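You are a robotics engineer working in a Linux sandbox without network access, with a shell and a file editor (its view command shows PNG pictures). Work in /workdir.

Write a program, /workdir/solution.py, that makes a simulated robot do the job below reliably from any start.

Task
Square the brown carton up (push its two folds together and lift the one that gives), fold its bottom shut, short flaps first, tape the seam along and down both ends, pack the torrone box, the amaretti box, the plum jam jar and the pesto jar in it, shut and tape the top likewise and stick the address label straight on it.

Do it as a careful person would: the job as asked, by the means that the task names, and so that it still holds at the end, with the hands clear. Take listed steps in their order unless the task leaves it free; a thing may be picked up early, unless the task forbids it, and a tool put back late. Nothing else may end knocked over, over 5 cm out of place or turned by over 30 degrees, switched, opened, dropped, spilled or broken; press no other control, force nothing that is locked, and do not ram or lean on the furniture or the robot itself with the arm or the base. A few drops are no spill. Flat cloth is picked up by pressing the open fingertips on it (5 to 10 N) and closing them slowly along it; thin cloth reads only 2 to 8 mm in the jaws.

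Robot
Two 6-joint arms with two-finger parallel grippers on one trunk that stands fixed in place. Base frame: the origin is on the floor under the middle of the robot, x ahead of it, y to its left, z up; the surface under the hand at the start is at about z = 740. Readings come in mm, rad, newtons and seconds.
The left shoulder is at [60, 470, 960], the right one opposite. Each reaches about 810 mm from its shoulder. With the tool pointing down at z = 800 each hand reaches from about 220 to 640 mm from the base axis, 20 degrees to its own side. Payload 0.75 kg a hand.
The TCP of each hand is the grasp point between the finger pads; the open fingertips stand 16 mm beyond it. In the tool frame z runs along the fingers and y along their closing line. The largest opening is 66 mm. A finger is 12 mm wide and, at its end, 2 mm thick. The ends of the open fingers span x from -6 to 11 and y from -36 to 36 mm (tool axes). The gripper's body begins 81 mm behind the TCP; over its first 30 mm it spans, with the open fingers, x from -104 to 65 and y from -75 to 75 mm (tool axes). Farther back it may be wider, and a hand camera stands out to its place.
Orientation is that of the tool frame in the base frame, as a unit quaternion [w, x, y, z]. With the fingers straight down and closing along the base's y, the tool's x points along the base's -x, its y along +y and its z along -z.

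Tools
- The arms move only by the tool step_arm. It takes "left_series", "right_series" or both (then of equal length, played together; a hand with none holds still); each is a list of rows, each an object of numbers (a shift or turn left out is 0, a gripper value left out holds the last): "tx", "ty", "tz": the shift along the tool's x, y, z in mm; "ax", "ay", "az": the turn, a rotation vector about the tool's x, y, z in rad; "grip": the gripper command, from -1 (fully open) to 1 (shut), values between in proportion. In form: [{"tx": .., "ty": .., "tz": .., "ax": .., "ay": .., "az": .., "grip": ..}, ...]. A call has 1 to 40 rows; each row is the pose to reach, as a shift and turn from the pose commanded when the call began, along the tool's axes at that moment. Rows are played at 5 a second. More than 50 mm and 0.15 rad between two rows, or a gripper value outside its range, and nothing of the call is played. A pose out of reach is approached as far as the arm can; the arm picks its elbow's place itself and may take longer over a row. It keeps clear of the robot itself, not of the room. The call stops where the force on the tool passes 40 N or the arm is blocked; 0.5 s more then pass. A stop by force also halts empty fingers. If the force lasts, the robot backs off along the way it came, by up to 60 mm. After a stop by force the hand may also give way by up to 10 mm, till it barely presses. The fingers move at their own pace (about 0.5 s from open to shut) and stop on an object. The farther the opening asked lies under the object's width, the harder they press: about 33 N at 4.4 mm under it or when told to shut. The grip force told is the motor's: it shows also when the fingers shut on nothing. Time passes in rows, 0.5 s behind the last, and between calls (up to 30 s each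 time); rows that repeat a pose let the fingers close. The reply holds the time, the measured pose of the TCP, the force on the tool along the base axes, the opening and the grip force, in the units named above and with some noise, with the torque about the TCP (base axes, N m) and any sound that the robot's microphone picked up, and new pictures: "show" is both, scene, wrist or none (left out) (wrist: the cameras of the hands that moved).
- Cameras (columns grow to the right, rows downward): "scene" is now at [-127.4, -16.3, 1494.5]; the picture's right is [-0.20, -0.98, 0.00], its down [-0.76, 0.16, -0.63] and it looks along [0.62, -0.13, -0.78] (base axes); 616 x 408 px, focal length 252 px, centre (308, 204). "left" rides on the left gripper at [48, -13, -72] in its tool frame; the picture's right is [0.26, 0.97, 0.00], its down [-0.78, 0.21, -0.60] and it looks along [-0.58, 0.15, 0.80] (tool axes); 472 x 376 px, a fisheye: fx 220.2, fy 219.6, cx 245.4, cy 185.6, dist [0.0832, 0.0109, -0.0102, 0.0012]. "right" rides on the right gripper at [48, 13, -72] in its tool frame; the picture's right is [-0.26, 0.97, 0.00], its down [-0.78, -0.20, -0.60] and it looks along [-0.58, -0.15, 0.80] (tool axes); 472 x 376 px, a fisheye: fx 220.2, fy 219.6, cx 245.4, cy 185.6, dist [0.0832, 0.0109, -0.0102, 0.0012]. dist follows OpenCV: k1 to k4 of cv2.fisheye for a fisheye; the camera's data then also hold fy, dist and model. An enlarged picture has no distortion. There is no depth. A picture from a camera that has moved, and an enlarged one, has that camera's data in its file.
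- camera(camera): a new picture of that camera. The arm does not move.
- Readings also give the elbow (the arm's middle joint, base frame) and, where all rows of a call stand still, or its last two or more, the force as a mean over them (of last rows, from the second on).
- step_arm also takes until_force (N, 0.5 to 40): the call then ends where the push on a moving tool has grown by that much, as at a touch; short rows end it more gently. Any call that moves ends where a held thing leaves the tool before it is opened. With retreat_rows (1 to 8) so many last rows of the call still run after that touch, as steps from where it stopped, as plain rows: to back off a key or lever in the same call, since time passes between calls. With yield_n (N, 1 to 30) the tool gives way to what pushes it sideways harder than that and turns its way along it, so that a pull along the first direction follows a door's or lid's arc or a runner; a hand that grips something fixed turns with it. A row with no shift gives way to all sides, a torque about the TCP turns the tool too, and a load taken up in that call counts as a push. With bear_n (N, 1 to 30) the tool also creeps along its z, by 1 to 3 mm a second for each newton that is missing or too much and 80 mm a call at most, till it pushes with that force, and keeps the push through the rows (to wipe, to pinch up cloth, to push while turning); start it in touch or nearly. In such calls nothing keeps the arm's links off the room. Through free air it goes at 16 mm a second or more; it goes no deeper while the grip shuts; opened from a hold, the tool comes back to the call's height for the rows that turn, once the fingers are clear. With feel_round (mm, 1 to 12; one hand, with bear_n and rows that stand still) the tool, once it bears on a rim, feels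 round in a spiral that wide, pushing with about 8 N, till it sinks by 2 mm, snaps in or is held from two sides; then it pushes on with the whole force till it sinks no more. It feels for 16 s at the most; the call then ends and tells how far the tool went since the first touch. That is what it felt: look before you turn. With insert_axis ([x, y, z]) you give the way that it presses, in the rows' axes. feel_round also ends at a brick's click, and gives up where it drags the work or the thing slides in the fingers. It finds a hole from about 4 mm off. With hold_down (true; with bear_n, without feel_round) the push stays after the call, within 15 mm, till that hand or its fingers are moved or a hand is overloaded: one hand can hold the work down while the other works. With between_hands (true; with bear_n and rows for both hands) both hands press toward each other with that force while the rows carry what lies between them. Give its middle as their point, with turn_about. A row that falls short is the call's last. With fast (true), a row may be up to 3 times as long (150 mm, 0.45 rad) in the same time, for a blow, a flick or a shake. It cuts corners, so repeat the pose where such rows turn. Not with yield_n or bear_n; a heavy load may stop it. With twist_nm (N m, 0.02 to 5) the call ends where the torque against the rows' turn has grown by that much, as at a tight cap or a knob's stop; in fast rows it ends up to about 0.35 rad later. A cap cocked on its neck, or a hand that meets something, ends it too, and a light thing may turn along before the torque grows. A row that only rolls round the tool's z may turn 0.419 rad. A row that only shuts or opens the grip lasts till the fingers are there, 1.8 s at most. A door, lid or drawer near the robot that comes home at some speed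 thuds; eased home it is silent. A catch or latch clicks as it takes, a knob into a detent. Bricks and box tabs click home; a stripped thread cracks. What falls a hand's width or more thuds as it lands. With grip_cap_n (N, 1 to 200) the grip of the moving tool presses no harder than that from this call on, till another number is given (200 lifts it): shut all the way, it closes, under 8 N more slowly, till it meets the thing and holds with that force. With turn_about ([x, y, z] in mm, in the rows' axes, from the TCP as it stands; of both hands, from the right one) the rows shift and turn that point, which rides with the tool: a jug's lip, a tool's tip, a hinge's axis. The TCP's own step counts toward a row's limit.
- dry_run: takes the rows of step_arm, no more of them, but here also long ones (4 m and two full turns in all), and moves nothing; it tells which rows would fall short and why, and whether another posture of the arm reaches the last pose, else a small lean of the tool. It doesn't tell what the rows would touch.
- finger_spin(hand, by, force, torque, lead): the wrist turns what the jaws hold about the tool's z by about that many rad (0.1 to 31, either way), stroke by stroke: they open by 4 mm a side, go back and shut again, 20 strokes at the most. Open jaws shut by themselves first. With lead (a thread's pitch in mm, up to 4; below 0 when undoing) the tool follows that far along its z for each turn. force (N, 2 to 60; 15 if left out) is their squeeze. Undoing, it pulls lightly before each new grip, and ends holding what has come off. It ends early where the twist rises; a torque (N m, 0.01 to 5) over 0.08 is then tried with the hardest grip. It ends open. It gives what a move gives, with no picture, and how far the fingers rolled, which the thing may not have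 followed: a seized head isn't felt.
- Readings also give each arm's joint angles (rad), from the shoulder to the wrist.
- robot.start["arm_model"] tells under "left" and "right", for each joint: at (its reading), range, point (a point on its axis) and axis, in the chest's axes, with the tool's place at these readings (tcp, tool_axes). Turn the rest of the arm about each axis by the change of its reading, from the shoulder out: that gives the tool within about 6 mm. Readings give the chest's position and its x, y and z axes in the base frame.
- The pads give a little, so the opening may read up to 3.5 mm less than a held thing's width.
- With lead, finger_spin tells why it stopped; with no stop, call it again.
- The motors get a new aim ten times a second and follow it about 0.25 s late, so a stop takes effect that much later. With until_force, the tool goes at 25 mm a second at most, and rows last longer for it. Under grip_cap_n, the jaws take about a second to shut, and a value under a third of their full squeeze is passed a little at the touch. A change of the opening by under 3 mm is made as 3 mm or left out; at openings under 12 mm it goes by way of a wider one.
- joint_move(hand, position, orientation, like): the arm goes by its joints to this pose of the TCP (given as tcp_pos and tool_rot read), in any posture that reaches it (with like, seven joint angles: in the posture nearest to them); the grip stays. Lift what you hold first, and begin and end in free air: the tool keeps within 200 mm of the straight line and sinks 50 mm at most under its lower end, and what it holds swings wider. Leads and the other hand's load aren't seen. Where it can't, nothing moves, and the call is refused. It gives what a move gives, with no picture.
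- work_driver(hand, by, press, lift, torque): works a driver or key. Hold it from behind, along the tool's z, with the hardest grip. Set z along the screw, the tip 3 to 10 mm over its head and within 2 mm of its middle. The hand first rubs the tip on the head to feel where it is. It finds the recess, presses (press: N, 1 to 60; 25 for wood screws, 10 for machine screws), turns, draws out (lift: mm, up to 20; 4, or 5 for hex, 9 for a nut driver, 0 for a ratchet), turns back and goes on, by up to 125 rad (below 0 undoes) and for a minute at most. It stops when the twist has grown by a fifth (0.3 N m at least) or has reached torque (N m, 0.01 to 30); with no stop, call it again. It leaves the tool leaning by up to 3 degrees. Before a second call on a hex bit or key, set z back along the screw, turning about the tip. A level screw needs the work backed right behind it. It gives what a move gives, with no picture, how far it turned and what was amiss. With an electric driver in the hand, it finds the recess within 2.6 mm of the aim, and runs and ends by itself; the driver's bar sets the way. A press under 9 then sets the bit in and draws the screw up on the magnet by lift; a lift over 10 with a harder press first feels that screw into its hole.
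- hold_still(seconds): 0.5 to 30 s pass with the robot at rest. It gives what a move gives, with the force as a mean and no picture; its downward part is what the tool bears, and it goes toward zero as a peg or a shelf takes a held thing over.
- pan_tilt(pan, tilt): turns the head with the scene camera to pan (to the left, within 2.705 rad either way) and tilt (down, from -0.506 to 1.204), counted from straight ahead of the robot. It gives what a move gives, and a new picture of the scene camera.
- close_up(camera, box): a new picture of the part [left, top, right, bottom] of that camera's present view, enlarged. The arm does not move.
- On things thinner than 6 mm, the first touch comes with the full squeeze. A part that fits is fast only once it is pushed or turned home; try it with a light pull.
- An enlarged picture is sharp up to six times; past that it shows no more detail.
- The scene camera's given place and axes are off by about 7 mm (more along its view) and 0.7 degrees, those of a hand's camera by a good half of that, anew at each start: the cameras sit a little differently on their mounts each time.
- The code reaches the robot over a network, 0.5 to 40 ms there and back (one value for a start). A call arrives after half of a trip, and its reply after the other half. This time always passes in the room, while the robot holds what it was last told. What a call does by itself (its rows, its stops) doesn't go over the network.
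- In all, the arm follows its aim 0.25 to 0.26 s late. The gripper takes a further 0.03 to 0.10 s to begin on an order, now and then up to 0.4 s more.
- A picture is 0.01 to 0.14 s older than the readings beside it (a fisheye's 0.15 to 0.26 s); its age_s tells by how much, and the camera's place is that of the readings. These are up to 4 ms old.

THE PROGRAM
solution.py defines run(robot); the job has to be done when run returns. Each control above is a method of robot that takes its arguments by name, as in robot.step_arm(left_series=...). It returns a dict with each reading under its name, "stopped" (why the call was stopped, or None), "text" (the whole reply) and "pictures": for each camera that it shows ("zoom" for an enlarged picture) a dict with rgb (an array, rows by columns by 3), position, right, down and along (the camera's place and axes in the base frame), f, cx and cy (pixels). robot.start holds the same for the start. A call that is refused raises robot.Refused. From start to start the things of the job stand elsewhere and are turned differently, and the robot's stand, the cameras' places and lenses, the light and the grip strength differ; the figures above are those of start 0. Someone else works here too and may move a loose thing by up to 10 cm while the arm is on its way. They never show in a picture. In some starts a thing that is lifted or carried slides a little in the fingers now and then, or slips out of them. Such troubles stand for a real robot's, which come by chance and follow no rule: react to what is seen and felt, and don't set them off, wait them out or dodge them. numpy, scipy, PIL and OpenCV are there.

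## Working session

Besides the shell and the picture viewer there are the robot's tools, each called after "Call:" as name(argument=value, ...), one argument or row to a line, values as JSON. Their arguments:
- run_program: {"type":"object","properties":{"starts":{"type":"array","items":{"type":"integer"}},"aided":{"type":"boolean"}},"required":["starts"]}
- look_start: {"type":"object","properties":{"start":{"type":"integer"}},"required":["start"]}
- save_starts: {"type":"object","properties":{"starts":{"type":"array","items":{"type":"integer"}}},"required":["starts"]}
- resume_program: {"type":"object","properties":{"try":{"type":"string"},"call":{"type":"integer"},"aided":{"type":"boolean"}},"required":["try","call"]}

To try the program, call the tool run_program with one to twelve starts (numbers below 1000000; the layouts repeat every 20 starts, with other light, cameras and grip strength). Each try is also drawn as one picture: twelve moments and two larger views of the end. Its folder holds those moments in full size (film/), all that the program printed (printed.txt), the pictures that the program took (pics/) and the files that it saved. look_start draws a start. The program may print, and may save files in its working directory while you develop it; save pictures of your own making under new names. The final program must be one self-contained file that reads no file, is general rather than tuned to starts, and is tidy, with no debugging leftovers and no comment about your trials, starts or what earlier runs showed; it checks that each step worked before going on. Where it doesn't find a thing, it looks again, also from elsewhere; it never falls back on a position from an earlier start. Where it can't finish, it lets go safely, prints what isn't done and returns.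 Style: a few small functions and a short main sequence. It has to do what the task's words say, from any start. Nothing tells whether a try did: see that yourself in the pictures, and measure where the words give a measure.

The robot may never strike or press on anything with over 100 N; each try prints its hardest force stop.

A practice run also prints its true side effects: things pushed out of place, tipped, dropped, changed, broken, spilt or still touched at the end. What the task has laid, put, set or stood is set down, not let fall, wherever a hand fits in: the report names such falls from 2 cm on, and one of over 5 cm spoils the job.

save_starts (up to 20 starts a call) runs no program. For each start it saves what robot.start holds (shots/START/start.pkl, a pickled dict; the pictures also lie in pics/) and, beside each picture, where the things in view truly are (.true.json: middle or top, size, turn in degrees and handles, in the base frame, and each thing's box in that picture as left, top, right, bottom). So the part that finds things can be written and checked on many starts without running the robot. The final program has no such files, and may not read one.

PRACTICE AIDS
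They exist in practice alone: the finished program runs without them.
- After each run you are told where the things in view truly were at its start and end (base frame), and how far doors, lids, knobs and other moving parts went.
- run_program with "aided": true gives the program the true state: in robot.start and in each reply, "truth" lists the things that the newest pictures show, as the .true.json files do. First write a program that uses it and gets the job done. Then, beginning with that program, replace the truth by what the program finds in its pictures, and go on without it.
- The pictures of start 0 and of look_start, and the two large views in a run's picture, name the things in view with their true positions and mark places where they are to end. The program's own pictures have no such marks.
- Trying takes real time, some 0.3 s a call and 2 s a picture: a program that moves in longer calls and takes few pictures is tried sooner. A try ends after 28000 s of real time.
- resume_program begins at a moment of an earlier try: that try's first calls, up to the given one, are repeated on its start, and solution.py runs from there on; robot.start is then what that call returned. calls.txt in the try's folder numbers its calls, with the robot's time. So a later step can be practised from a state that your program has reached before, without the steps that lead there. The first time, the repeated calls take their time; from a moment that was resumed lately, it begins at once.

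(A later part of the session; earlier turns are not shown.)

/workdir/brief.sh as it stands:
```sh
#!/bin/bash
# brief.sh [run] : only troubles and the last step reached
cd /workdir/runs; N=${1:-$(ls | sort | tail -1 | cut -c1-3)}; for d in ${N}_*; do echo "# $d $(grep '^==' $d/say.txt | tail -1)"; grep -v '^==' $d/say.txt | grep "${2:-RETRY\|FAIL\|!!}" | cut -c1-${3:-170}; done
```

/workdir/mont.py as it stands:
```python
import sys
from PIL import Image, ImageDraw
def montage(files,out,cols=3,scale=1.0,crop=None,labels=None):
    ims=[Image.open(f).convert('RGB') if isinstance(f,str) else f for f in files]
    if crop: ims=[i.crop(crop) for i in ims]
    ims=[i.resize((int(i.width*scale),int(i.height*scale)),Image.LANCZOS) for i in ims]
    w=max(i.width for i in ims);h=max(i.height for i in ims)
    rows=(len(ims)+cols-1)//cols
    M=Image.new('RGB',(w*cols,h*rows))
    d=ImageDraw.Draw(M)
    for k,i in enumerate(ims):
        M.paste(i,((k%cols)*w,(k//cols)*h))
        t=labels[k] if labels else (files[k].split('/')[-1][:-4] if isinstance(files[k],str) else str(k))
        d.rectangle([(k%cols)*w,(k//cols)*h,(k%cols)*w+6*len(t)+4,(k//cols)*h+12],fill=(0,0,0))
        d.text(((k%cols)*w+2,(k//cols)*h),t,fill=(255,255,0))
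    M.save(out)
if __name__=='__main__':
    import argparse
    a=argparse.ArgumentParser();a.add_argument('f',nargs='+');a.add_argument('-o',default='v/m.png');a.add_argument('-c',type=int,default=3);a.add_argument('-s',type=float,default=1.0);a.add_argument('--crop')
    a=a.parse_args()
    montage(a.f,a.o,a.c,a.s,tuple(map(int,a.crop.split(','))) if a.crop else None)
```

```bash
cd /workdir; cat src/p4.py
```

```text
# -------------------------------------------------------------------------------------------------------- things

LENGTH, WIDTH, CARD, FLAP = 230.0, 160.0, 3.5, 81.5
LONG_WALL, SHORT_WALL = 55.6, 52.0
NEAR, RIGHT, FAR, LEFT = range(4)
HUB, HANDLE = at(-104.5, 59.5), at(-182, 33.5, -6)
LABEL_HEIGHT = 75.0
Resting = namedtuple('Resting', 'roll pitch height')


class Thing:
    """Something on the table. Its state x begins with its place and its yaw.

    solid gives the room that it takes up, visible the parts to look for, screens those that may hide them.
    """
    spread = vec(30, 30, 15)
    stray, enough = 30, 0.4
    x, loose, dropped = None, (), False

    def first_guess(self):
        return np.zeros(3)

    def pose_of(self, x):
        return spot(*x[:3])

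    @property
    def pose(self):
        return self.pose_of(self.x)

    @property
    def fallen(self):
        return self.x is not None and any(self.x[3:] > 0.5)

    def put(self, pose):
        self.x = np.r_[pose[:2, 3], yaw_of(pose), self.x[3:]]

    @property
    def rough_style(self):
        return self.style

    def trials(self, x, turns):
        return [[turn] for turn in turns]

    def visible(self, x):
        return self.solid(x)

    def sharpest(self, x):
        """The shape and the style by which it is measured."""
        return self.visible, self.style

    def screens(self, x):
        return []

    def likely(self, picture, places):
        return np.full(len(places), True)

    def merit(self, x, picture):
        return 0

    def shows_enough(self, x, picture, share):
        return share >= self.enough


class Box(Thing):
    spread = vec(1, 1, 2)
    stray, enough = 65, 0.45
    turns = span(-90, 80, 10)
    region = (205, 700), (-220, 560)
    squeeze, opening, mass = 10, 66, 0.1
    grasp_height, grasp_turns = 17, (0, 180)

    def __init__(self, name, colour, size):
        self.name, self.colour, self.size = name, colour, vec(*size)

    def solid(self, x):
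        length, width, height = self.size
        return [block(spot(*x[:3]), (-length / 2, length / 2), (-width / 2, width / 2), (0, height))]

    @property
    def style(self):
        return Style(is_warm) if self.colour is is_orange else Style(off_table, is_table)

    @property
    def rough_style(self):
        return Style(self.colour)

    @property
    def thickness(self):
        return self.size[1]

    def grasps(self, for_work):
        return [at(z=self.grasp_height) @ rz(turn) @ ry(lean) @ DOWN
                for lean in ([0] if for_work else [0, 25, -25]) for turn in self.grasp_turns]

    def top_colours(self, picture, places, height):
        points = np.c_[places, np.full(len(places), TABLE + height)]
        return picture.colours(points[:, None] + grid((-12, 0, 12), (-12, 0, 12), [0]))

    def likely(self, picture, places):
        return self.colour(self.top_colours(picture, places, self.size[2])).mean(1) > 0.3


class Jar(Box):
    """x goes on with its tilt: 0 standing, 90 fallen over with its lid toward its yaw."""
    rough_style = Style(is_jar)
    squeeze, mass = 15, 0.15
    grasp_height, grasp_turns = 20, span(0, 330, 30)

    def __init__(self, name, tint):
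        super().__init__(name, is_metal, (54, 54, 60))
        self.tint = tint

    def first_guess(self):
        return np.zeros(4)

    @property
    def spread(self):
        return vec(2, 2, 4 if self.fallen else 1e-3, 1e-3)

    def pose_of(self, x):
        return spot(*x[:3]) @ (at(z=26) @ ry(90) @ at(z=-30) if x[3] > 45 else at())

    def trials(self, x, turns):
        if self.dropped:
            return [(0, 0), *grid(span(0, 345, 15), [90])]
        return grid(turns, [90]) if self.fallen else [(0, 0)]

    def solid(self, x):
        return [disc(self.pose_of(x), 27, (0, 60))]

    def visible(self, x):
        return [disc(self.pose_of(x), 23.5, (4, 60))]

    def lid(self, x):
        return [disc(self.pose_of(x), 24, (59.5, 60))]

    def sharpest(self, x):
        return super().sharpest(x) if x[3] > 45 else (self.lid, Style(is_lid, anything))

    def grasps(self, for_work):
        if self.fallen and not for_work:
            return [at(z=22) @ ry(-lean) @ rz(turn) @ DOWN @ at(z=3) for lean in (45, 55, 35, 90) for turn in (0, 180)]
        return super().grasps(for_work)

    def likely(self, picture, places):
        if self.dropped or self.fallen:
            return is_jar(self.top_colours(picture, places, 30)).mean(1) > 0.3
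        return super().likely(picture, places)

    def merit(self, x, picture):
        """Tells which way the jar lies: by its tint, the filling is greener or less green than the lid."""
        points = apply(self.pose_of(x), grid(span(-20, 20, 5), span(-20, 20, 5), span(5, 60, 5)))
        filling, lid = (first_hit(picture.eye, points, [disc(self.pose_of(x), 22, z)]) for z in ((4, 33), (47, 60)))
        green = np.nan_to_num(greenness(picture.colours(points[None])[0]))
        filling, lid = (green[part].sum() / (part.sum() + 10) for part in (filling < lid, lid < filling))
        return 2 * self.tint * (filling - lid) - 0.2 * (x[3] > 45)


class Label(Thing):
    """The label on its feeder; its x axis runs along it, away from the end that stands over the feeder's edge."""
    name, style = 'label', Style(is_white)
    turns = span(-50, 50, 10)
    region = (400, 720), (-100, 350)
    enough = 0.7
    opening, thickness = 10, 0

    def solid(self, x):
        """The feeder, and a wide berth round the sticky end."""
        return [block(spot(*x[:3]), (-33, 87), (-62, 62), (0, LABEL_HEIGHT)),
                block(spot(*x[:3]), (-69, -33), (-50, 50), (LABEL_HEIGHT - 12, LABEL_HEIGHT + 12))]

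    def visible(self, x):
        return [block(spot(*x[:3]), (-57, 57), (-38, 38), (LABEL_HEIGHT, LABEL_HEIGHT + 0.2))]


class Leaflet(Thing):
    """The sheet that leans at the back of the table; its place is the middle of its foot."""
    name, style = 'leaflet', Style(is_lid, is_table, 10)
    turns = span(-15, 15, 5)
    region = (480, 840), (-480, 120)
    enough = 0.15

    def solid(self, x):
        return [block(spot(*x[:3]) @ ry(27), (0, 100), (-210, 210), (0, 297))]

    def visible(self, x):
        return [block(spot(*x[:3]) @ ry(27), (0, 2), (-210, 210), (0, 120))]


class Gun(Thing):
    """Its place is that of its hub; x goes on with the number of the way in which it rests, 0 unless it has fallen.

    Its own frame lies in the roller, with x from the handle to the roller and z away from the plate.
    size is that of its roll.
    """
    name, style = 'tape gun', Style(is_red, None, 5, 20)
    spread = vec(30, 30, 15, 1e-3)
    turns = span(-50, 70, 6)
    region = (240, 740), (-880, -120)
    restings = [Resting(0, 0, 29), Resting(180, 4, 29),
                Resting(90, 6.8, 58.7), Resting(-90, 21.2, 54.5), Resting(-90, -48.3, 54.5)]
    size, squeeze, mass = vec(109, 109, 53), 200, 0.3

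    def first_guess(self):
        return np.zeros(4)

    def resting(self, x):
        return self.restings[round(x[3])]

    def plate_side(self, x):
        """1 or -1 where it stands on edge with the plate to its left or right, 0 where it lies flat."""
        return round(np.sin(np.radians(self.resting(x).roll)))

    @property
    def thickness(self):
        return self.size[2] if self.plate_side(self.x) else 22

    @property
    def opening(self):
        return 66 if self.fallen else 45

    def trials(self, x, turns):
        return grid(span(-180, 174, 6), range(len(self.restings))) if self.dropped else grid(turns, [x[3]])

    def frame(self, x):
        roll, pitch, height = self.resting(x)
        return spot(*x[:3]) @ at(z=height) @ ry(-pitch) @ rx(roll) @ inv(HUB)

    def grasps(self, for_work):
        """It is taken by its handle, or across its roll where it stands on edge."""
        frame, side = inv(self.pose) @ self.frame(self.x), self.plate_side(self.x)
        points = [(0, 2 * side, 80)] if side else [apply(frame, (x, HANDLE[1, 3], 0)) + (0, 0, -6)
                                                   for x in ((-210, -240) if self.fallen else (-182, -225))]
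        hands = (at(*point) @ ry(lean) @ rz(turn) @ DOWN
                 for lean, point, turn in product((0, -25, 25), points, (0, 180)))
        parts = self.dull_parts(frame) + self.red_parts(frame)
        return [hand for hand in hands if gaps(apply(hand, hand_points(66)), parts).min() > 3]

    def solid(self, x):
        return self.dull_parts(self.frame(x)) + self.red_parts(self.frame(x), (-1, 1))

    def visible(self, x):
        return self.red_parts(self.frame(x), {0: [1], 180: [-1]}.get(self.resting(x).roll, [-1, 1]))

    def screens(self, x):
        return self.dull_parts(self.frame(x))

    def likely(self, picture, places):
        return off_table(picture.colours(np.c_[places, np.full(len(places), TABLE + 42)][None])[0])

    def merit(self, x, picture):
        """How well the red and the orange in the picture agree with where the gun would show them."""
        frame = self.frame(x)
        points = apply(frame, (-150, 45, 0)) + grid(span(-200, 200, 7), span(-200, 200, 7), [0])
        dull, colours = self.dull_parts(frame), picture.colours(points[None])[0]
        red, tape, plate = (first_hit(picture.eye, points, parts)
                            for parts in (self.red_parts(frame, (-1, 1)), dull[:2], dull[2:]))
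        red, tape = red < np.minimum(tape, plate), tape < np.minimum(red, plate)
        return (2 * np.sum(red & is_red(colours)) / (np.sum(red | is_red(colours)) + 20)
                + np.sum(tape & is_orange(colours)) / (np.sum(tape) + 20))

    def shows_enough(self, x, picture, share):
        """The hub alone does not tell which way the gun points."""
        handle = apply(self.frame(x), grid(span(-295, -175, 5), [HANDLE[1, 3]], [0]))
        return share >= self.enough and is_red(picture.colours(handle[None])).sum() > 4

    @staticmethod
    def red_parts(frame, sides=(1,)):
        return [*(disc(frame @ HUB, 37, side * vec(24, 24.5)) for side in sides),
                block(frame, (-295, -166), (23, 44), (-18, 18))]

    @staticmethod
    def dull_parts(frame):
        return [disc(frame @ HUB, 54.5, (-23.5, 23.5)), disc(frame, 12, (-25, 25)),
                block(frame, (-70, 0), (-5, 45), (-29, -25)), block(frame, (-180, -70), (10, 76), (-29, -25))]


class Carton(Thing):
    """x goes on with the angle of its walls and those of its four upper flaps, counted inward from straight up.

    Lying, its place is the middle of the wall underneath; standing, it is its own middle, with y along the seam.
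    loose names the flaps that have been bent since they were last seen, strips counts the runs of tape on top.
    """
    name = 'carton'
    turns = span(-48, 48, 6)
    region = (260, 560), (-380, 80)
    enough = 0.45
    stance, strips = 'flat', 0

    def first_guess(self):
        return vec(0, 0, 0, 2, 0, 0, 0, 0)

    @property
    def style(self):
        return Style(is_card, is_table, 8, 4) if self.stance in ('flat', 'lying') else Style(is_lit_card, None, 8, 4)

    @property
    def spread(self):
        walls, flaps = {'flat': (1e-3, 1e-3), 'lying': (5, 1e-3)}.get(self.stance, (0.7, 3))
        return vec(30, 30, 15, walls, *[flaps] * 4)

    def trials(self, x, turns):
        return grid(turns, span(6, 86, 10) if self.stance == 'lying' else [x[3]],
                    *([x[4 + wall], *[-60, 0, 50] * (wall in self.loose)] for wall in range(4)))

    def with_flaps_read(self, x, picture, hidden_by):
        """x with each loose flap at the angle at which its free edges show best, apart from those of other parts."""
        def score(angle):
            flap = self.solid(np.r_[x[:4 + wall], angle, x[5 + wall:]])[3 * wall + 1]
            edges = outline([flap], picture.eye, 6, hidden_by + others)
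            apart = norm(unit(edges.points - picture.eye)[:, None] - taken, axis=2).min(1) > 0.007
            edges = Edges(*(values[apart & (edges.local[:, 2] > 8 - FLAP / 2)] for values in edges))
            strengths = colour_steps(picture, edges, 3, Style(is_lit_card, anything))[1] if len(edges.points) else []
            return np.minimum(strengths, 20).sum() / (len(strengths) + 10) + 2 * (abs(angle - self.x[4 + wall]) < 10)

        x = x.copy()
        for wall in self.loose:
            others = [part for number, part in enumerate(self.solid(x)) if number != 3 * wall + 1]
            taken = unit(outline(others, picture.eye, 3, hidden_by).points - picture.eye)
            x[4 + wall] = max(span(-80, 92 if wall in (NEAR, FAR) else 120, 4), key=score)
        return x

    def middle(self, x):
        if self.stance in ('flat', 'lying'):
            return spot(*x[:3]) @ at(z=CARD) @ rx(-x[3]) @ at(y=-WIDTH / 2) @ rx(x[3]) @ ry(-90)
        return spot(*x[:3]) @ at(z=LONG_WALL + (FLAP if self.stance == 'inverted' else CARD / 2))

    def walls(self, x):
        """For each wall its half length and height, and its frame: x along it, y inward, z up."""
        side = apply(rz(x[3]), (0, -WIDTH / 2, 0))
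        corners = [vec(0, end * LENGTH / 2, 0) + way * side for end, way in ((1, -1), (-1, -1), (-1, 1), (1, 1))]
        return [(norm(b - a) / 2, height, self.middle(x) @ at(*(a + b) / 2) @ rz(np.degrees(
            np.arctan2(*(b - a)[1::-1]))) @ at(y=-CARD / 2))
            for (a, b), height in zip(pairwise(corners + corners[:1]), [LONG_WALL, SHORT_WALL] * 2)]

    def solid(self, x):
        parts, card = [], (-CARD / 2, CARD / 2)
        for (length, height, frame), angle in zip(self.walls(x), x[4:]):
            below = 90 if self.stance == 'upright' else 0
            parts += [block(frame, (-length - 1.5, length + 1.5), card, (-height, height))]
            parts += [block(hinge, (1.5 - length, length - 1.5), card, (0, FLAP)) for hinge in (
                frame @ at(z=height) @ rx(-angle), frame @ ry(180) @ at(z=height) @ rx(-below))]
        return parts
```

```bash
cd /workdir; sed -n '/^def empty_hand/,$p' src/p9.py; cat dev/stress.py; cat go.sh
```

```text
def empty_hand(rig, arm):
    if arm.holds and arm.held is rig.gun and arm.mass:
        if gaps(apply(arm.pose, arm.load), rig.carton.solid(rig.carton.x)).min() < 70:
            clear_gun(rig)
        lay_gun_down(rig)
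    elif arm.holds:
        if arm.held is rig.label:
            rig.travel({arm: arm.way[::-1]})
        put_back(rig, arm)
    else:
        if arm.held:
            arm.held.dropped = True
        if arm.held is rig.gun:
            rig.gun.put(arm.pose)
        release(rig, arm, min(66, arm.width + 8))


def back_off(rig):
    """Sets down what the hands still hold, and takes them clear of the work."""
    for arm in rig.arms:
        with suppress(Trouble):
            empty_hand(rig, arm)
            ways = ([at(z=height) @ arm.pose @ at(z=-back) for height in (0, up)]
                    for up, back in ((90, 40), (40, 40), (0, 30), (30, 0)))
            rig.play({arm: next((way for way in ways if arm.follow(way, arm.q) is not None), [arm.pose])}, speed=90)
    for arm in rig.arms:
        with suppress(Trouble):
            if not arm.held:
                rig.rest(arm)


def insist(rig, step, *arguments, tries=5):
    """Does the step; after a trouble backs off and tries again."""
    for left in reversed(range(tries)):
        try:
            check(not any(arm.held for arm in rig.arms), 'a hand cannot set down what it holds')
            return step(rig, *arguments)
        except Trouble:
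            back_off(rig)
            if not left:
                raise


def job(rig):
    """The steps in their order. In the carton the low boxes go to the ends, where the short flaps dip in."""
    torrone, amaretti, plum, pesto = rig.goods
    return [('calibrate the arms and cameras', survey),
            ('find the things', find_things),
            ('make room to work', make_room),
            ('slide the flat carton clear', slide_flat),
            ('square the carton up', square_up),
            ('stand it on its head', stand_on_head),
            ('fold the short bottom flaps', fold_short_flaps),
            ('fold the long bottom flaps', fold_long_flaps),
            ('tape the bottom', tape_seam),
            ('turn the carton upright', turn_upright),
            ('spread the long top flaps', spread_long_flaps),
            ('spread the short top flaps', spread_short_flaps),
            ('pack the torrone box', pack, torrone, at(0, -46, 7)),
            ('push it to the right end', push_to_end, rig.right, torrone),
            ('pack the amaretti box', pack, amaretti, at(0, 46, 7)),
            ('push it to the left end', push_to_end, rig.left, amaretti),
            ('pack the plum jam jar', pack, plum, at(38, -3, 3.5)),
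            ('pack the pesto jar', pack, pesto, at(-38, -3, 3.5)),
            ('fold the short top flaps', fold_short_flaps),
            ('fold the long top flaps', fold_long_flaps),
            ('tape the top', tape_seam),
            ('stick the label on', stick_label),
            ('press it down', press_label),
            ('put the tape gun back', put_gun_back)]


def run(robot):
    rig = Rig(robot)
    steps = job(rig)
    for done, (_, step, *arguments) in enumerate(steps):
        try:
            insist(rig, step, *arguments)
        except Trouble as trouble:
            print(f'Stopped, as {trouble}. Not done: ' + '; '.join(name for name, *_ in steps[done:]) + '.')
            return
    print('The carton is packed, taped and labelled.')
"""the whole job, with the goods and the gun let fall on purpose"""
import sys; sys.path.insert(0,'/workdir/dev')
from harness import *
from sol import *
import drops
def drop_good(rig,thing,place,rng):
    arm=rig.left; f=sol.carry
    def carry(rig,arm,th,path):
        if len(path)!=7: return f(rig,arm,th,path)
        grasp=take(rig,arm,th,path); h=rng.uniform(50,140); end=at(z=h)@grasp; tilt=end@turned(*rng.uniform(-14,14,2),0)
        rig.play({arm:[end]+([tilt] if arm.track([end,tilt]) is not None else [])},speed=90); say(f'  drop {th.name} from {h:.0f} at',I(th.x),'call',rig.robot.n); rig.grip([arm],66); rig.wait(1); rig.grip([arm],0); raise Dropped()
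    sol.carry=carry
    try: sol.insist(rig,pack,thing,place)
    except Dropped: sol.back_off(rig)
    finally: sol.carry=f
class Dropped(Exception): pass
def run(robot):
    rig=begin(robot); watch(0); rng=None
    for k,(name,step,*a) in enumerate(sol.job(rig)):
        try:
            if k==2: rng=np.random.default_rng(int(abs(rig.carton.x[0])*1000))
            if step is pack:
                for i in range(3 if isinstance(a[0],Jar) else 1): drop_good(rig,*a,rng); mark(rig,f'{k}d{i}')
            if k==8:
                for i in range(2):
                    sol.insist(rig,park_gun); sol.insist(rig,shift_carton,rig.taping_place)
                    try: drops.drop(rig,rng)
                    except Trouble: sol.back_off(rig)
                    mark(rig,f'{k}d{i}')
            if k==18: break
            sol.insist(rig,step,*a,tries=3)
        except Exception as e:
            say(f'FAIL {k} {repr(e)[:90]} call {rig.robot.n} @'+' '.join(f'{f.name}:{f.lineno}' for f in traceback.extract_tb(e.__traceback__)[1:])); rig.overview(); break
        mark(rig,str(k))
    rig.overview()
#!/bin/bash
# go.sh 'args of drive' : builds and sets the dev wrapper
cd /workdir; ./build.sh; printf "import sys; sys.path.insert(0,'/workdir/dev')\nfrom harness import *\ndef run(robot): drive(robot,$1)\n" > solution.py
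```

```bash
cd /workdir; ./brief.sh 103 "RETRY\|FAIL\|!!\|MISS\|drop" 170 | cut -c1-200 | head -120; cat dev/look.py | head -40
```

```text
# 103_start204 == 8d1 call 444 t 570 real 917
   RETRY 306 'the carton was moved') stand_on_head:1499 roll_over:1481
   RETRY 409 'the tape gun was moved') drop:12 take_gun:2017 take:1676
  drop at 17 of 24
   RETRY 437 'dropped') drop:12 take_gun:2023
   RETRY 450 'a hand is held up') park_gun:1883 set_gun_right:1848 drag_gun:1814 move_to:1729 carry:1693 take:1679 reach:989
   RETRY 463 'a hand is held up') park_gun:1883 set_gun_right:1848 drag_gun:1814 move_to:1729 carry:1693 take:1679 reach:989
   RETRY 476 'a hand is held up') park_gun:1883 set_gun_right:1848 drag_gun:1814 move_to:1729 carry:1693 take:1679 reach:989
   RETRY 489 'a hand is held up') park_gun:1883 set_gun_right:1848 drag_gun:1814 move_to:1729 carry:1693 take:1679 reach:989
   RETRY 502 'a hand is held up') park_gun:1883 set_gun_right:1848 drag_gun:1814 move_to:1729 carry:1693 take:1679 reach:989
   RETRY 508 'a hand is held up') tape_seam:2112 insist:2282 park_gun:1883 set_gun_right:1848 drag_gun:1814 move_to:1729 carry:1693 take:1679 reach:989
   RETRY 520 'a hand is held up') park_gun:1883 set_gun_right:1848 drag_gun:1814 move_to:1729 carry:1693 take:1679 reach:989
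   RETRY 532 'a hand is held up') park_gun:1883 set_gun_right:1848 drag_gun:1814 move_to:1729 carry:1693 take:1679 reach:989
   RETRY 545 'a hand is held up') park_gun:1883 set_gun_right:1848 drag_gun:1814 move_to:1729 carry:1693 take:1679 reach:989
   RETRY 557 'a hand is held up') park_gun:1883 set_gun_right:1848 drag_gun:1814 move_to:1729 carry:1693 take:1679 reach:989
   RETRY 568 'a hand is held up') park_gun:1883 set_gun_right:1848 drag_gun:1814 move_to:1729 carry:1693 take:1679 reach:989
   RETRY 574 'a hand is held up') tape_seam:2112 insist:2282 park_gun:1883 set_gun_right:1848 drag_gun:1814 move_to:1729 carry:1693 take:1679 reach:989
   RETRY 587 'a hand is held up') park_gun:1883 set_gun_right:1848 drag_gun:1814 move_to:1729 carry:1693 take:1679 reach:989
   RETRY 598 'a hand is held up') park_gun:1883 set_gun_right:1848 drag_gun:1814 move_to:1729 carry:1693 take:1679 reach:989
   RETRY 611 'a hand is held up') park_gun:1883 set_gun_right:1848 drag_gun:1814 move_to:1729 carry:1693 take:1679 reach:989
   RETRY 623 'a hand is held up') park_gun:1883 set_gun_right:1848 drag_gun:1814 move_to:1729 carry:1693 take:1679 reach:989
   RETRY 634 'a hand is held up') park_gun:1883 set_gun_right:1848 drag_gun:1814 move_to:1729 carry:1693 take:1679 reach:989
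   RETRY 640 'a hand is held up') tape_seam:2112 insist:2282 park_gun:1883 set_gun_right:1848 drag_gun:1814 move_to:1729 carry:1693 take:1679 reach:989
FAIL 8 Trouble('a hand is held up') call 646 @insist:2282 tape_seam:2112 insist:2282 park_gun:1883 set_gun_right:1848 drag_gun:1814 move_to:1729 carry:1693 take:1679 reac
# 103_start205 == 17 call 1136 t 1480 real 2365
   215 hand amarett MISS 0.25 [461 130 -76]  
   217 head amarett MISS 0.20 [486 140 -76]  
   RETRY 217 'the amaretti box is not where it was left') set_aside:1795 draw_out:1775 confirm:1717
   224 head amarett MISS 0.20 [486 140 -76]  
  drop at 11 of 26
   RETRY 413 'dropped') drop:12 take_gun:2023
  drop at 5 of 27
   RETRY 488 'dropped') drop:12 take_gun:2023
  drop torrone box from 127 at [578 461 -0] call 702
   RETRY 705 ) insist:2282 pack:1921
  drop amaretti box from 74 at [581 369 -1] call 764
   RETRY 767 ) insist:2282 pack:1921
  drop plum jam jar from 128 at [357 460 0 0] call 825
   RETRY 828 ) insist:2282 pack:1921
  !! stopped 844 stopped in row 3 (left hand): the force on the tool passed its limit a
   RETRY 844 'a move was stopped (stopped in row 3 (left hand): the force on the tool passed its limit at pack:1918 set_aside:1792 stand_up:1804 move_to:1729 carry:9 carr
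  drop plum jam jar from 98 at [386 382 0 0] call 902
   RETRY 905 ) insist:2282 pack:1921
  drop plum jam jar from 67 at [340 415 0 0] call 948
   RETRY 951 ) insist:2282 pack:1921
  drop pesto jar from 82 at [453 461 0 0] call 1002
   RETRY 1005 ) insist:2282 pack:1921
   1035 hand pesto j MISS 0.32 [510 445 0 0]  
  drop pesto jar from 57 at [507 457 0 0] call 1051
   RETRY 1054 ) insist:2282 pack:1921
  drop pesto jar from 103 at [530 444 0 0] call 1078
   RETRY 1081 ) insist:2282 pack:1921
# 103_start208 == 16d0 call 866 t 1184 real 1924
   RETRY 135 'the torrone box was moved') set_aside:1796 move_to:1729 carry:1693 take:1676
   RETRY 160 'a hand is held up') set_aside:1796 move_to:1729 carry:1698 reach:989
   249 hand amarett MISS 0.00 [421 92 -90]  
   251 head amarett MISS 0.00 [426 102 -86]  
   RETRY 251 'the amaretti box is not where it was left') set_aside:1795 draw_out:1775 confirm:1717
   258 head amarett MISS 0.00 [421 102 -90]  
   RETRY 275 'a hand is held up') set_aside:1796 move_to:1729 carry:1697 reach:989
  !! stopped 362 stopped in row 10 (right hand): the held thing left the tool; the comm
  drop at 21 of 27
   RETRY 476 'dropped') drop:12 take_gun:2023
  drop at 4 of 30
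   RETRY 527 'dropped') drop:12 take_gun:2023
  drop torrone box from 74 at [580 399 -1] call 738
   RETRY 741 ) insist:2282 pack:1921
  drop amaretti box from 132 at [340 386 -0] call 798
   RETRY 801 ) insist:2282 pack:1921
  drop plum jam jar from 102 at [578 311 0 0] call 856
   RETRY 859 ) insist:2282 pack:1921
   RETRY 879 'the plum jam jar was moved') pack:1921 carry:10 take:1676
   RETRY 892 'the plum jam jar was moved') pack:1921 carry:10 take:1676
   RETRY 906 'the plum jam jar was moved') pack:1918 set_aside:1796 move_to:1729 carry:9 carry:1693 take:1676
   RETRY 919 'the plum jam jar was moved') pack:1921 carry:10 take:1676
  !! stopped 938 stopped in row 1 (left hand): the held thing left the tool; the comman
   RETRY 938 'the plum jam jar is not in the fingers') pack:1921 carry:10 take:1681
FAIL 16 Trouble('the plum jam jar is not in the fingers') call 944 @drop_good:13 insist:2282 pack:1921 carry:10 take:1681 check:26
# 103_start211 == 8d0 call 400 t 502 real 819
  !! stopped 276 stopped in row 4 (right hand): the held thing left the tool; the comma
  drop at 9 of 29
   RETRY 393 'dropped') drop:12 take_gun:2023
   402 head gun MISS 0.28 [397 -390 6 1] true [375 -360 18 1 1]
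   RETRY 406 'a hand is held up') park_gun:1883 set_gun_right:1848 drag_gun:1812 draw_out:1771 reach:989
   RETRY 416 'a hand is held up') park_gun:1883 set_gun_right:1848 drag_gun:1812 draw_out:1771 reach:989
   RETRY 426 'a hand is held up') park_gun:1883 set_gun_right:1848 drag_gun:1812 draw_out:1771 reach:989
   RETRY 436 'a hand is held up') park_gun:1883 set_gun_right:1848 drag_gun:1812 draw_out:1771 reach:989
   RETRY 446 'a hand is held up') park_gun:1883 set_gun_right:1848 drag_gun:1812 draw_out:1771 reach:989
FAIL 8 Trouble('a hand is held up') call 452 @insist:2282 park_gun:1883 set_gun_right:1848 drag_gun:1812 draw_out:1771 reach:989 check:26
# 103_start212 == 16d1 call 843 t 1174 real 1963
  !! stopped 282 stopped in row 11 (right hand): the held thing left the tool; the comm
  drop at 22 of 27
   RETRY 397 'dropped') drop:12 take_gun:2023
  drop at 21 of 30
   RETRY 453 'dropped') drop:12 take_gun:2023
  drop torrone box from 56 at [580 445 1] call 683
   RETRY 686 ) insist:2282 pack:1921
  drop amaretti box from 116 at [429 444 -0] call 743
   RETRY 746 ) insist:2282 pack:1921
  drop plum jam jar from 56 at [279 445 0 0] call 803
   RETRY 806 ) insist:2282 pack:1921
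   816 head plum ja MISS 0.40 [289 462 0 0]  
   817 head plum ja MISS 0.40 [290 465 0 0]  
  drop plum jam jar from 53 at [287 462 -0 0] call 833
   RETRY 836 ) insist:2282 pack:1921
   846 head plum ja MISS 0.00 [232 492 0 0]  
   847 head plum ja MISS 0.12 [570 -90 0 0]  
   850 head plum ja MISS 0.00 [267 472 180 90]  
   851 head plum ja MISS 0.40 [465 165 0 0]  
   857 hand plum ja MISS 0.40 [282 332 0 0]  
   859 hand plum ja MISS 0.40 [520 0 0 0]  
   865 hand plum ja MISS 0.40 [232 382 0 0]  
   867 hand plum ja MISS 0.32 [245 120 0 0]  
   872 hand plum ja MISS 0.32 [232 487 165 90]  
   874 hand plum ja MISS 0.32 [230 310 0 0]  
   RETRY 875 'the plum jam jar is not to be seen') pack:1916 find:1194
   884 head plum ja MISS 0.00 [232 472 0 0]  
   885 head plum ja MISS 0.36 [575 -90 0 0]  
   888 head plum ja MISS 0.00 [257 472 0 90]  
   889 head plum ja MISS 0.00 [370 165 0 0]  
"""look.py cols scale RUN:N:thing.. : repeats look_near on shots; before in yellow, after in red -> v/a.png"""
import sys; sys.path[:0]=['/workdir/dev','/workdir']
from harness import *
from mont import montage
from PIL import Image
ims=[]; share=[]; wrap(sol.Rig,'fitted',lambda r,*a,**k:share.append(r))
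for a in sys.argv[3:]:
    run,n,w=a.split(':'); d=shot(glob.glob(f'/workdir/runs/{run}/shots/{int(n):04d}.pkl')[0]); rig=d['rig']; pic=d['pic']; im=d['data']['rgb'].copy()
    th=next(t for t in (rig.carton,rig.gun,rig.label,*rig.goods) if t.name.startswith(w)); x0=th.x.copy(); rig.hand_view=rig.zoom=lambda *a:pic
    share.clear(); ok=rig.look_near(th,x0); share.sort(key=lambda r:-r[1]); x=share[0][0]; overlay(pic,th.visible(x0),(255,255,0),im=im); overlay(pic,th.visible(x),im=im)
    print(a,I(x0),'->',I(x),ok,'%.2f'%share[0][1],'edges',I(rig.edges)); ims.append(Image.fromarray(im))
montage(ims,'/workdir/v/a.png',int(sys.argv[1]),float(sys.argv[2]),labels=[a.split('start')[1] for a in sys.argv[3:]])
```

```bash
cd /workdir; for s in 213 216 218; do echo "# $s"; grep "RETRY\|FAIL\|!!\|MISS\|drop " runs/103_start$s/say.txt | cut -c1-150 | uniq -f2 | tail -n 14; done; ls runs/103_start208/shots | tail -n 22 | tr '\n' ' '; echo; ls runs/103_start216/shots | tail -n 30 | tr '\n' ' '; echo;  ls runs/103_start204/shots | sed -n '40,70p' | tr '\n' ' '; cat dev/ov.py
```

```text
# 213
  !! stopped 845 stopped in row 1 (left hand): the held thing left the tool; the comman
   RETRY 845 'a move was stopped (stopped in row 1 (left hand): the held thing left the tool; the command pack:1918 set_aside:1792 stand_up:1804 move_
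   890 hand plum ja MISS 0.24 [295 435 0 0]  
  drop plum jam jar from 65 at [294 446 0 0] call 906
   RETRY 909 ) insist:2282 pack:1921
   RETRY 950 'a hand is held up') pack:1918 set_aside:1792 stand_up:1804 move_to:1729 carry:9 carry:1697 reach:989
   RETRY 964 'a hand is held up') pack:1918 set_aside:1792 stand_up:1804 move_to:1729 carry:9 carry:1693 take:1679 reach:989
   RETRY 999 'a hand is held up') pack:1918 set_aside:1792 stand_up:1804 move_to:1729 carry:9 carry:1697 reach:989
  drop plum jam jar from 110 at [252 442 -0 0] call 1041
   RETRY 1044 ) insist:2282 pack:1921
   1054 head plum ja MISS 0.45 [239 385 255 90]  
   1055 head plum ja MISS 0.45 [240 385 255 90]  
   RETRY 1066 'a hand is held up') pack:1918 set_aside:1792 stand_up:1804 move_to:1729 carry:1693 take:1679 reach:989
FAIL 16 Trouble('a hand is held up') call 1100 @insist:2282 pack:1918 set_aside:1792 stand_up:1804 move_to:1729 carry:1693 take:1679 reach:989 check:2
# 216
   RETRY 621 ) insist:2282 pack:1921
  drop amaretti box from 131 at [432 400 -1] call 677
   RETRY 680 ) insist:2282 pack:1921
  drop plum jam jar from 135 at [572 308 -0 0] call 735
   RETRY 738 ) insist:2282 pack:1921
   768 hand plum ja MISS 0.24 [445 345 0 0]  
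  !! stopped 780 stopped in row 3 (left hand): the force on the tool passed its limit a
   RETRY 780 'a move was stopped (stopped in row 3 (left hand): the force on the tool passed its limit at pack:1921 carry:10 take:1679 reach:987 play:
   RETRY 798 'a hand is held up') pack:1921 carry:10 take:1679 reach:989
  !! stopped 799 stopped in row 1 (left hand): the force on the tool passed its limit a
   RETRY 816 'a hand is held up') pack:1921 carry:10 take:1679 reach:989
   844 hand plum ja MISS 0.42 [464 372 0 0]  
   RETRY 844 'the plum jam jar was moved') pack:1921 carry:10 take:1676
FAIL 16 Trouble('the plum jam jar was moved') call 850 @drop_good:13 insist:2282 pack:1921 carry:10 take:1676 check:26
# 218
   RETRY 816 'the tape gun is not where it was left') tape_seam:2112 insist:2282 park_gun:1883 set_gun_right:1848 drag_gun:1814 move_to:1731 confirm:1
   823 head gun MISS 0.14 [448 -794 1 2] true [445 -794 -6 3 1]
   825 head gun MISS 0.32 [451 -797 -1 2] true [445 -794 -6 3 1]
   826 head gun MISS 0.25 [446 -793 0 2] true [445 -794 -6 3 1]
   829 head gun MISS 0.10 [451 -791 1 2] true [445 -794 -6 3 1]
   830 head gun MISS 0.36 [446 -793 0 2] true [445 -794 -6 3 1]
   856 head gun MISS 0.16 [448 -794 1 2] true [446 -795 -6 3 1]
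   RETRY 856 'the tape gun is not where it was left') park_gun:1883 set_gun_right:1848 drag_gun:1814 move_to:1731 confirm:1717
   863 head gun MISS 0.10 [448 -794 1 2] true [446 -795 -6 3 1]
   865 head gun MISS 0.13 [451 -797 -1 2] true [446 -795 -6 3 1]
   866 head gun MISS 0.32 [452 -799 0 2] true [446 -795 -6 3 1]
   RETRY 876 'a hand is held up') park_gun:1883 set_gun_right:1848 drag_gun:1814 move_to:1729 carry:1693 take:1679 reach:989
   RETRY 921 'a hand is held up') tape_seam:2112 insist:2282 park_gun:1883 set_gun_right:1848 drag_gun:1814 move_to:1729 carry:1693 take:1679 reach:98
FAIL 8 Trouble('a hand is held up') call 927 @insist:2282 tape_seam:2112 insist:2282 park_gun:1883 set_gun_right:1848 drag_gun:1814 move_to:1729 carry
0867.pkl 0868.pkl 0869.pkl 0870.pkl 0874.pkl 0879.pkl 0886.pkl 0887.pkl 0892.pkl 0900.pkl 0901.pkl 0902.pkl 0906.pkl 0914.pkl 0915.pkl 0919.pkl 0926.pkl 0927.pkl 0931.pkl 0934.pkl 0945.pkl 0946.pkl 
0715.pkl 0724.pkl 0725.pkl 0729.pkl 0732.pkl 0746.pkl 0747.pkl 0748.pkl 0749.pkl 0768.pkl 0772.pkl 0776.pkl 0779.pkl 0787.pkl 0788.pkl 0792.pkl 0797.pkl 0805.pkl 0806.pkl 0810.pkl 0815.pkl 0823.pkl 0824.pkl 0828.pkl 0831.pkl 0839.pkl 0840.pkl 0844.pkl 0851.pkl 0852.pkl 
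0100.pkl 0101.pkl 0102.pkl 0103.pkl 0104.pkl 0105.pkl 0106.pkl 0107.pkl 0108.pkl 0110.pkl 0114.pkl 0119.pkl 0133.pkl 0134.pkl 0138.pkl 0143.pkl 0159.pkl 0160.pkl 0165.pkl 0170.pkl 0186.pkl 0187.pkl 0191.pkl 0196.pkl 0210.pkl 0211.pkl 0218.pkl 0222.pkl 0227.pkl 0241.pkl 0244.pkl """ov.py cols scale RUN:N[:thing].. : shots with the outline of the things as believed before the picture -> v/a.png"""
import sys; sys.path[:0]=['/workdir/dev','/workdir']
from harness import *
from mont import montage
from PIL import Image
ims=[]
for a in sys.argv[3:]:
    run,n,*w=a.split(':'); d=shot(glob.glob(f'/workdir/runs/{run if run[-1]=="/" else run+"*/"}shots/{int(n):04d}.pkl')[0]); rig=d['rig']; im=d['data']['rgb'].copy()
    for th in (rig.carton,rig.gun,rig.label,*rig.goods):
        if th.x is not None and any(th.name.startswith(k) for k in w): overlay(d['pic'],th.visible(th.x),im=im)
    ims.append(Image.fromarray(im))
montage(ims,'/workdir/v/a.png',int(sys.argv[1]),float(sys.argv[2]),labels=sys.argv[3:])
```

```bash
cd /workdir; python3 dev/ov.py 4 0.7 103_start208:867 103_start208:868:plum 103_start208:870:plum 103_start208:874:plum 103_start216:746 103_start216:749:plum 103_start216:768:plum 103_start216:772:plum 103_start216:776:plum 103_start216:779:plum 103_start216:788:plum 103_start216:797:plum
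```

```text
(no output)
```

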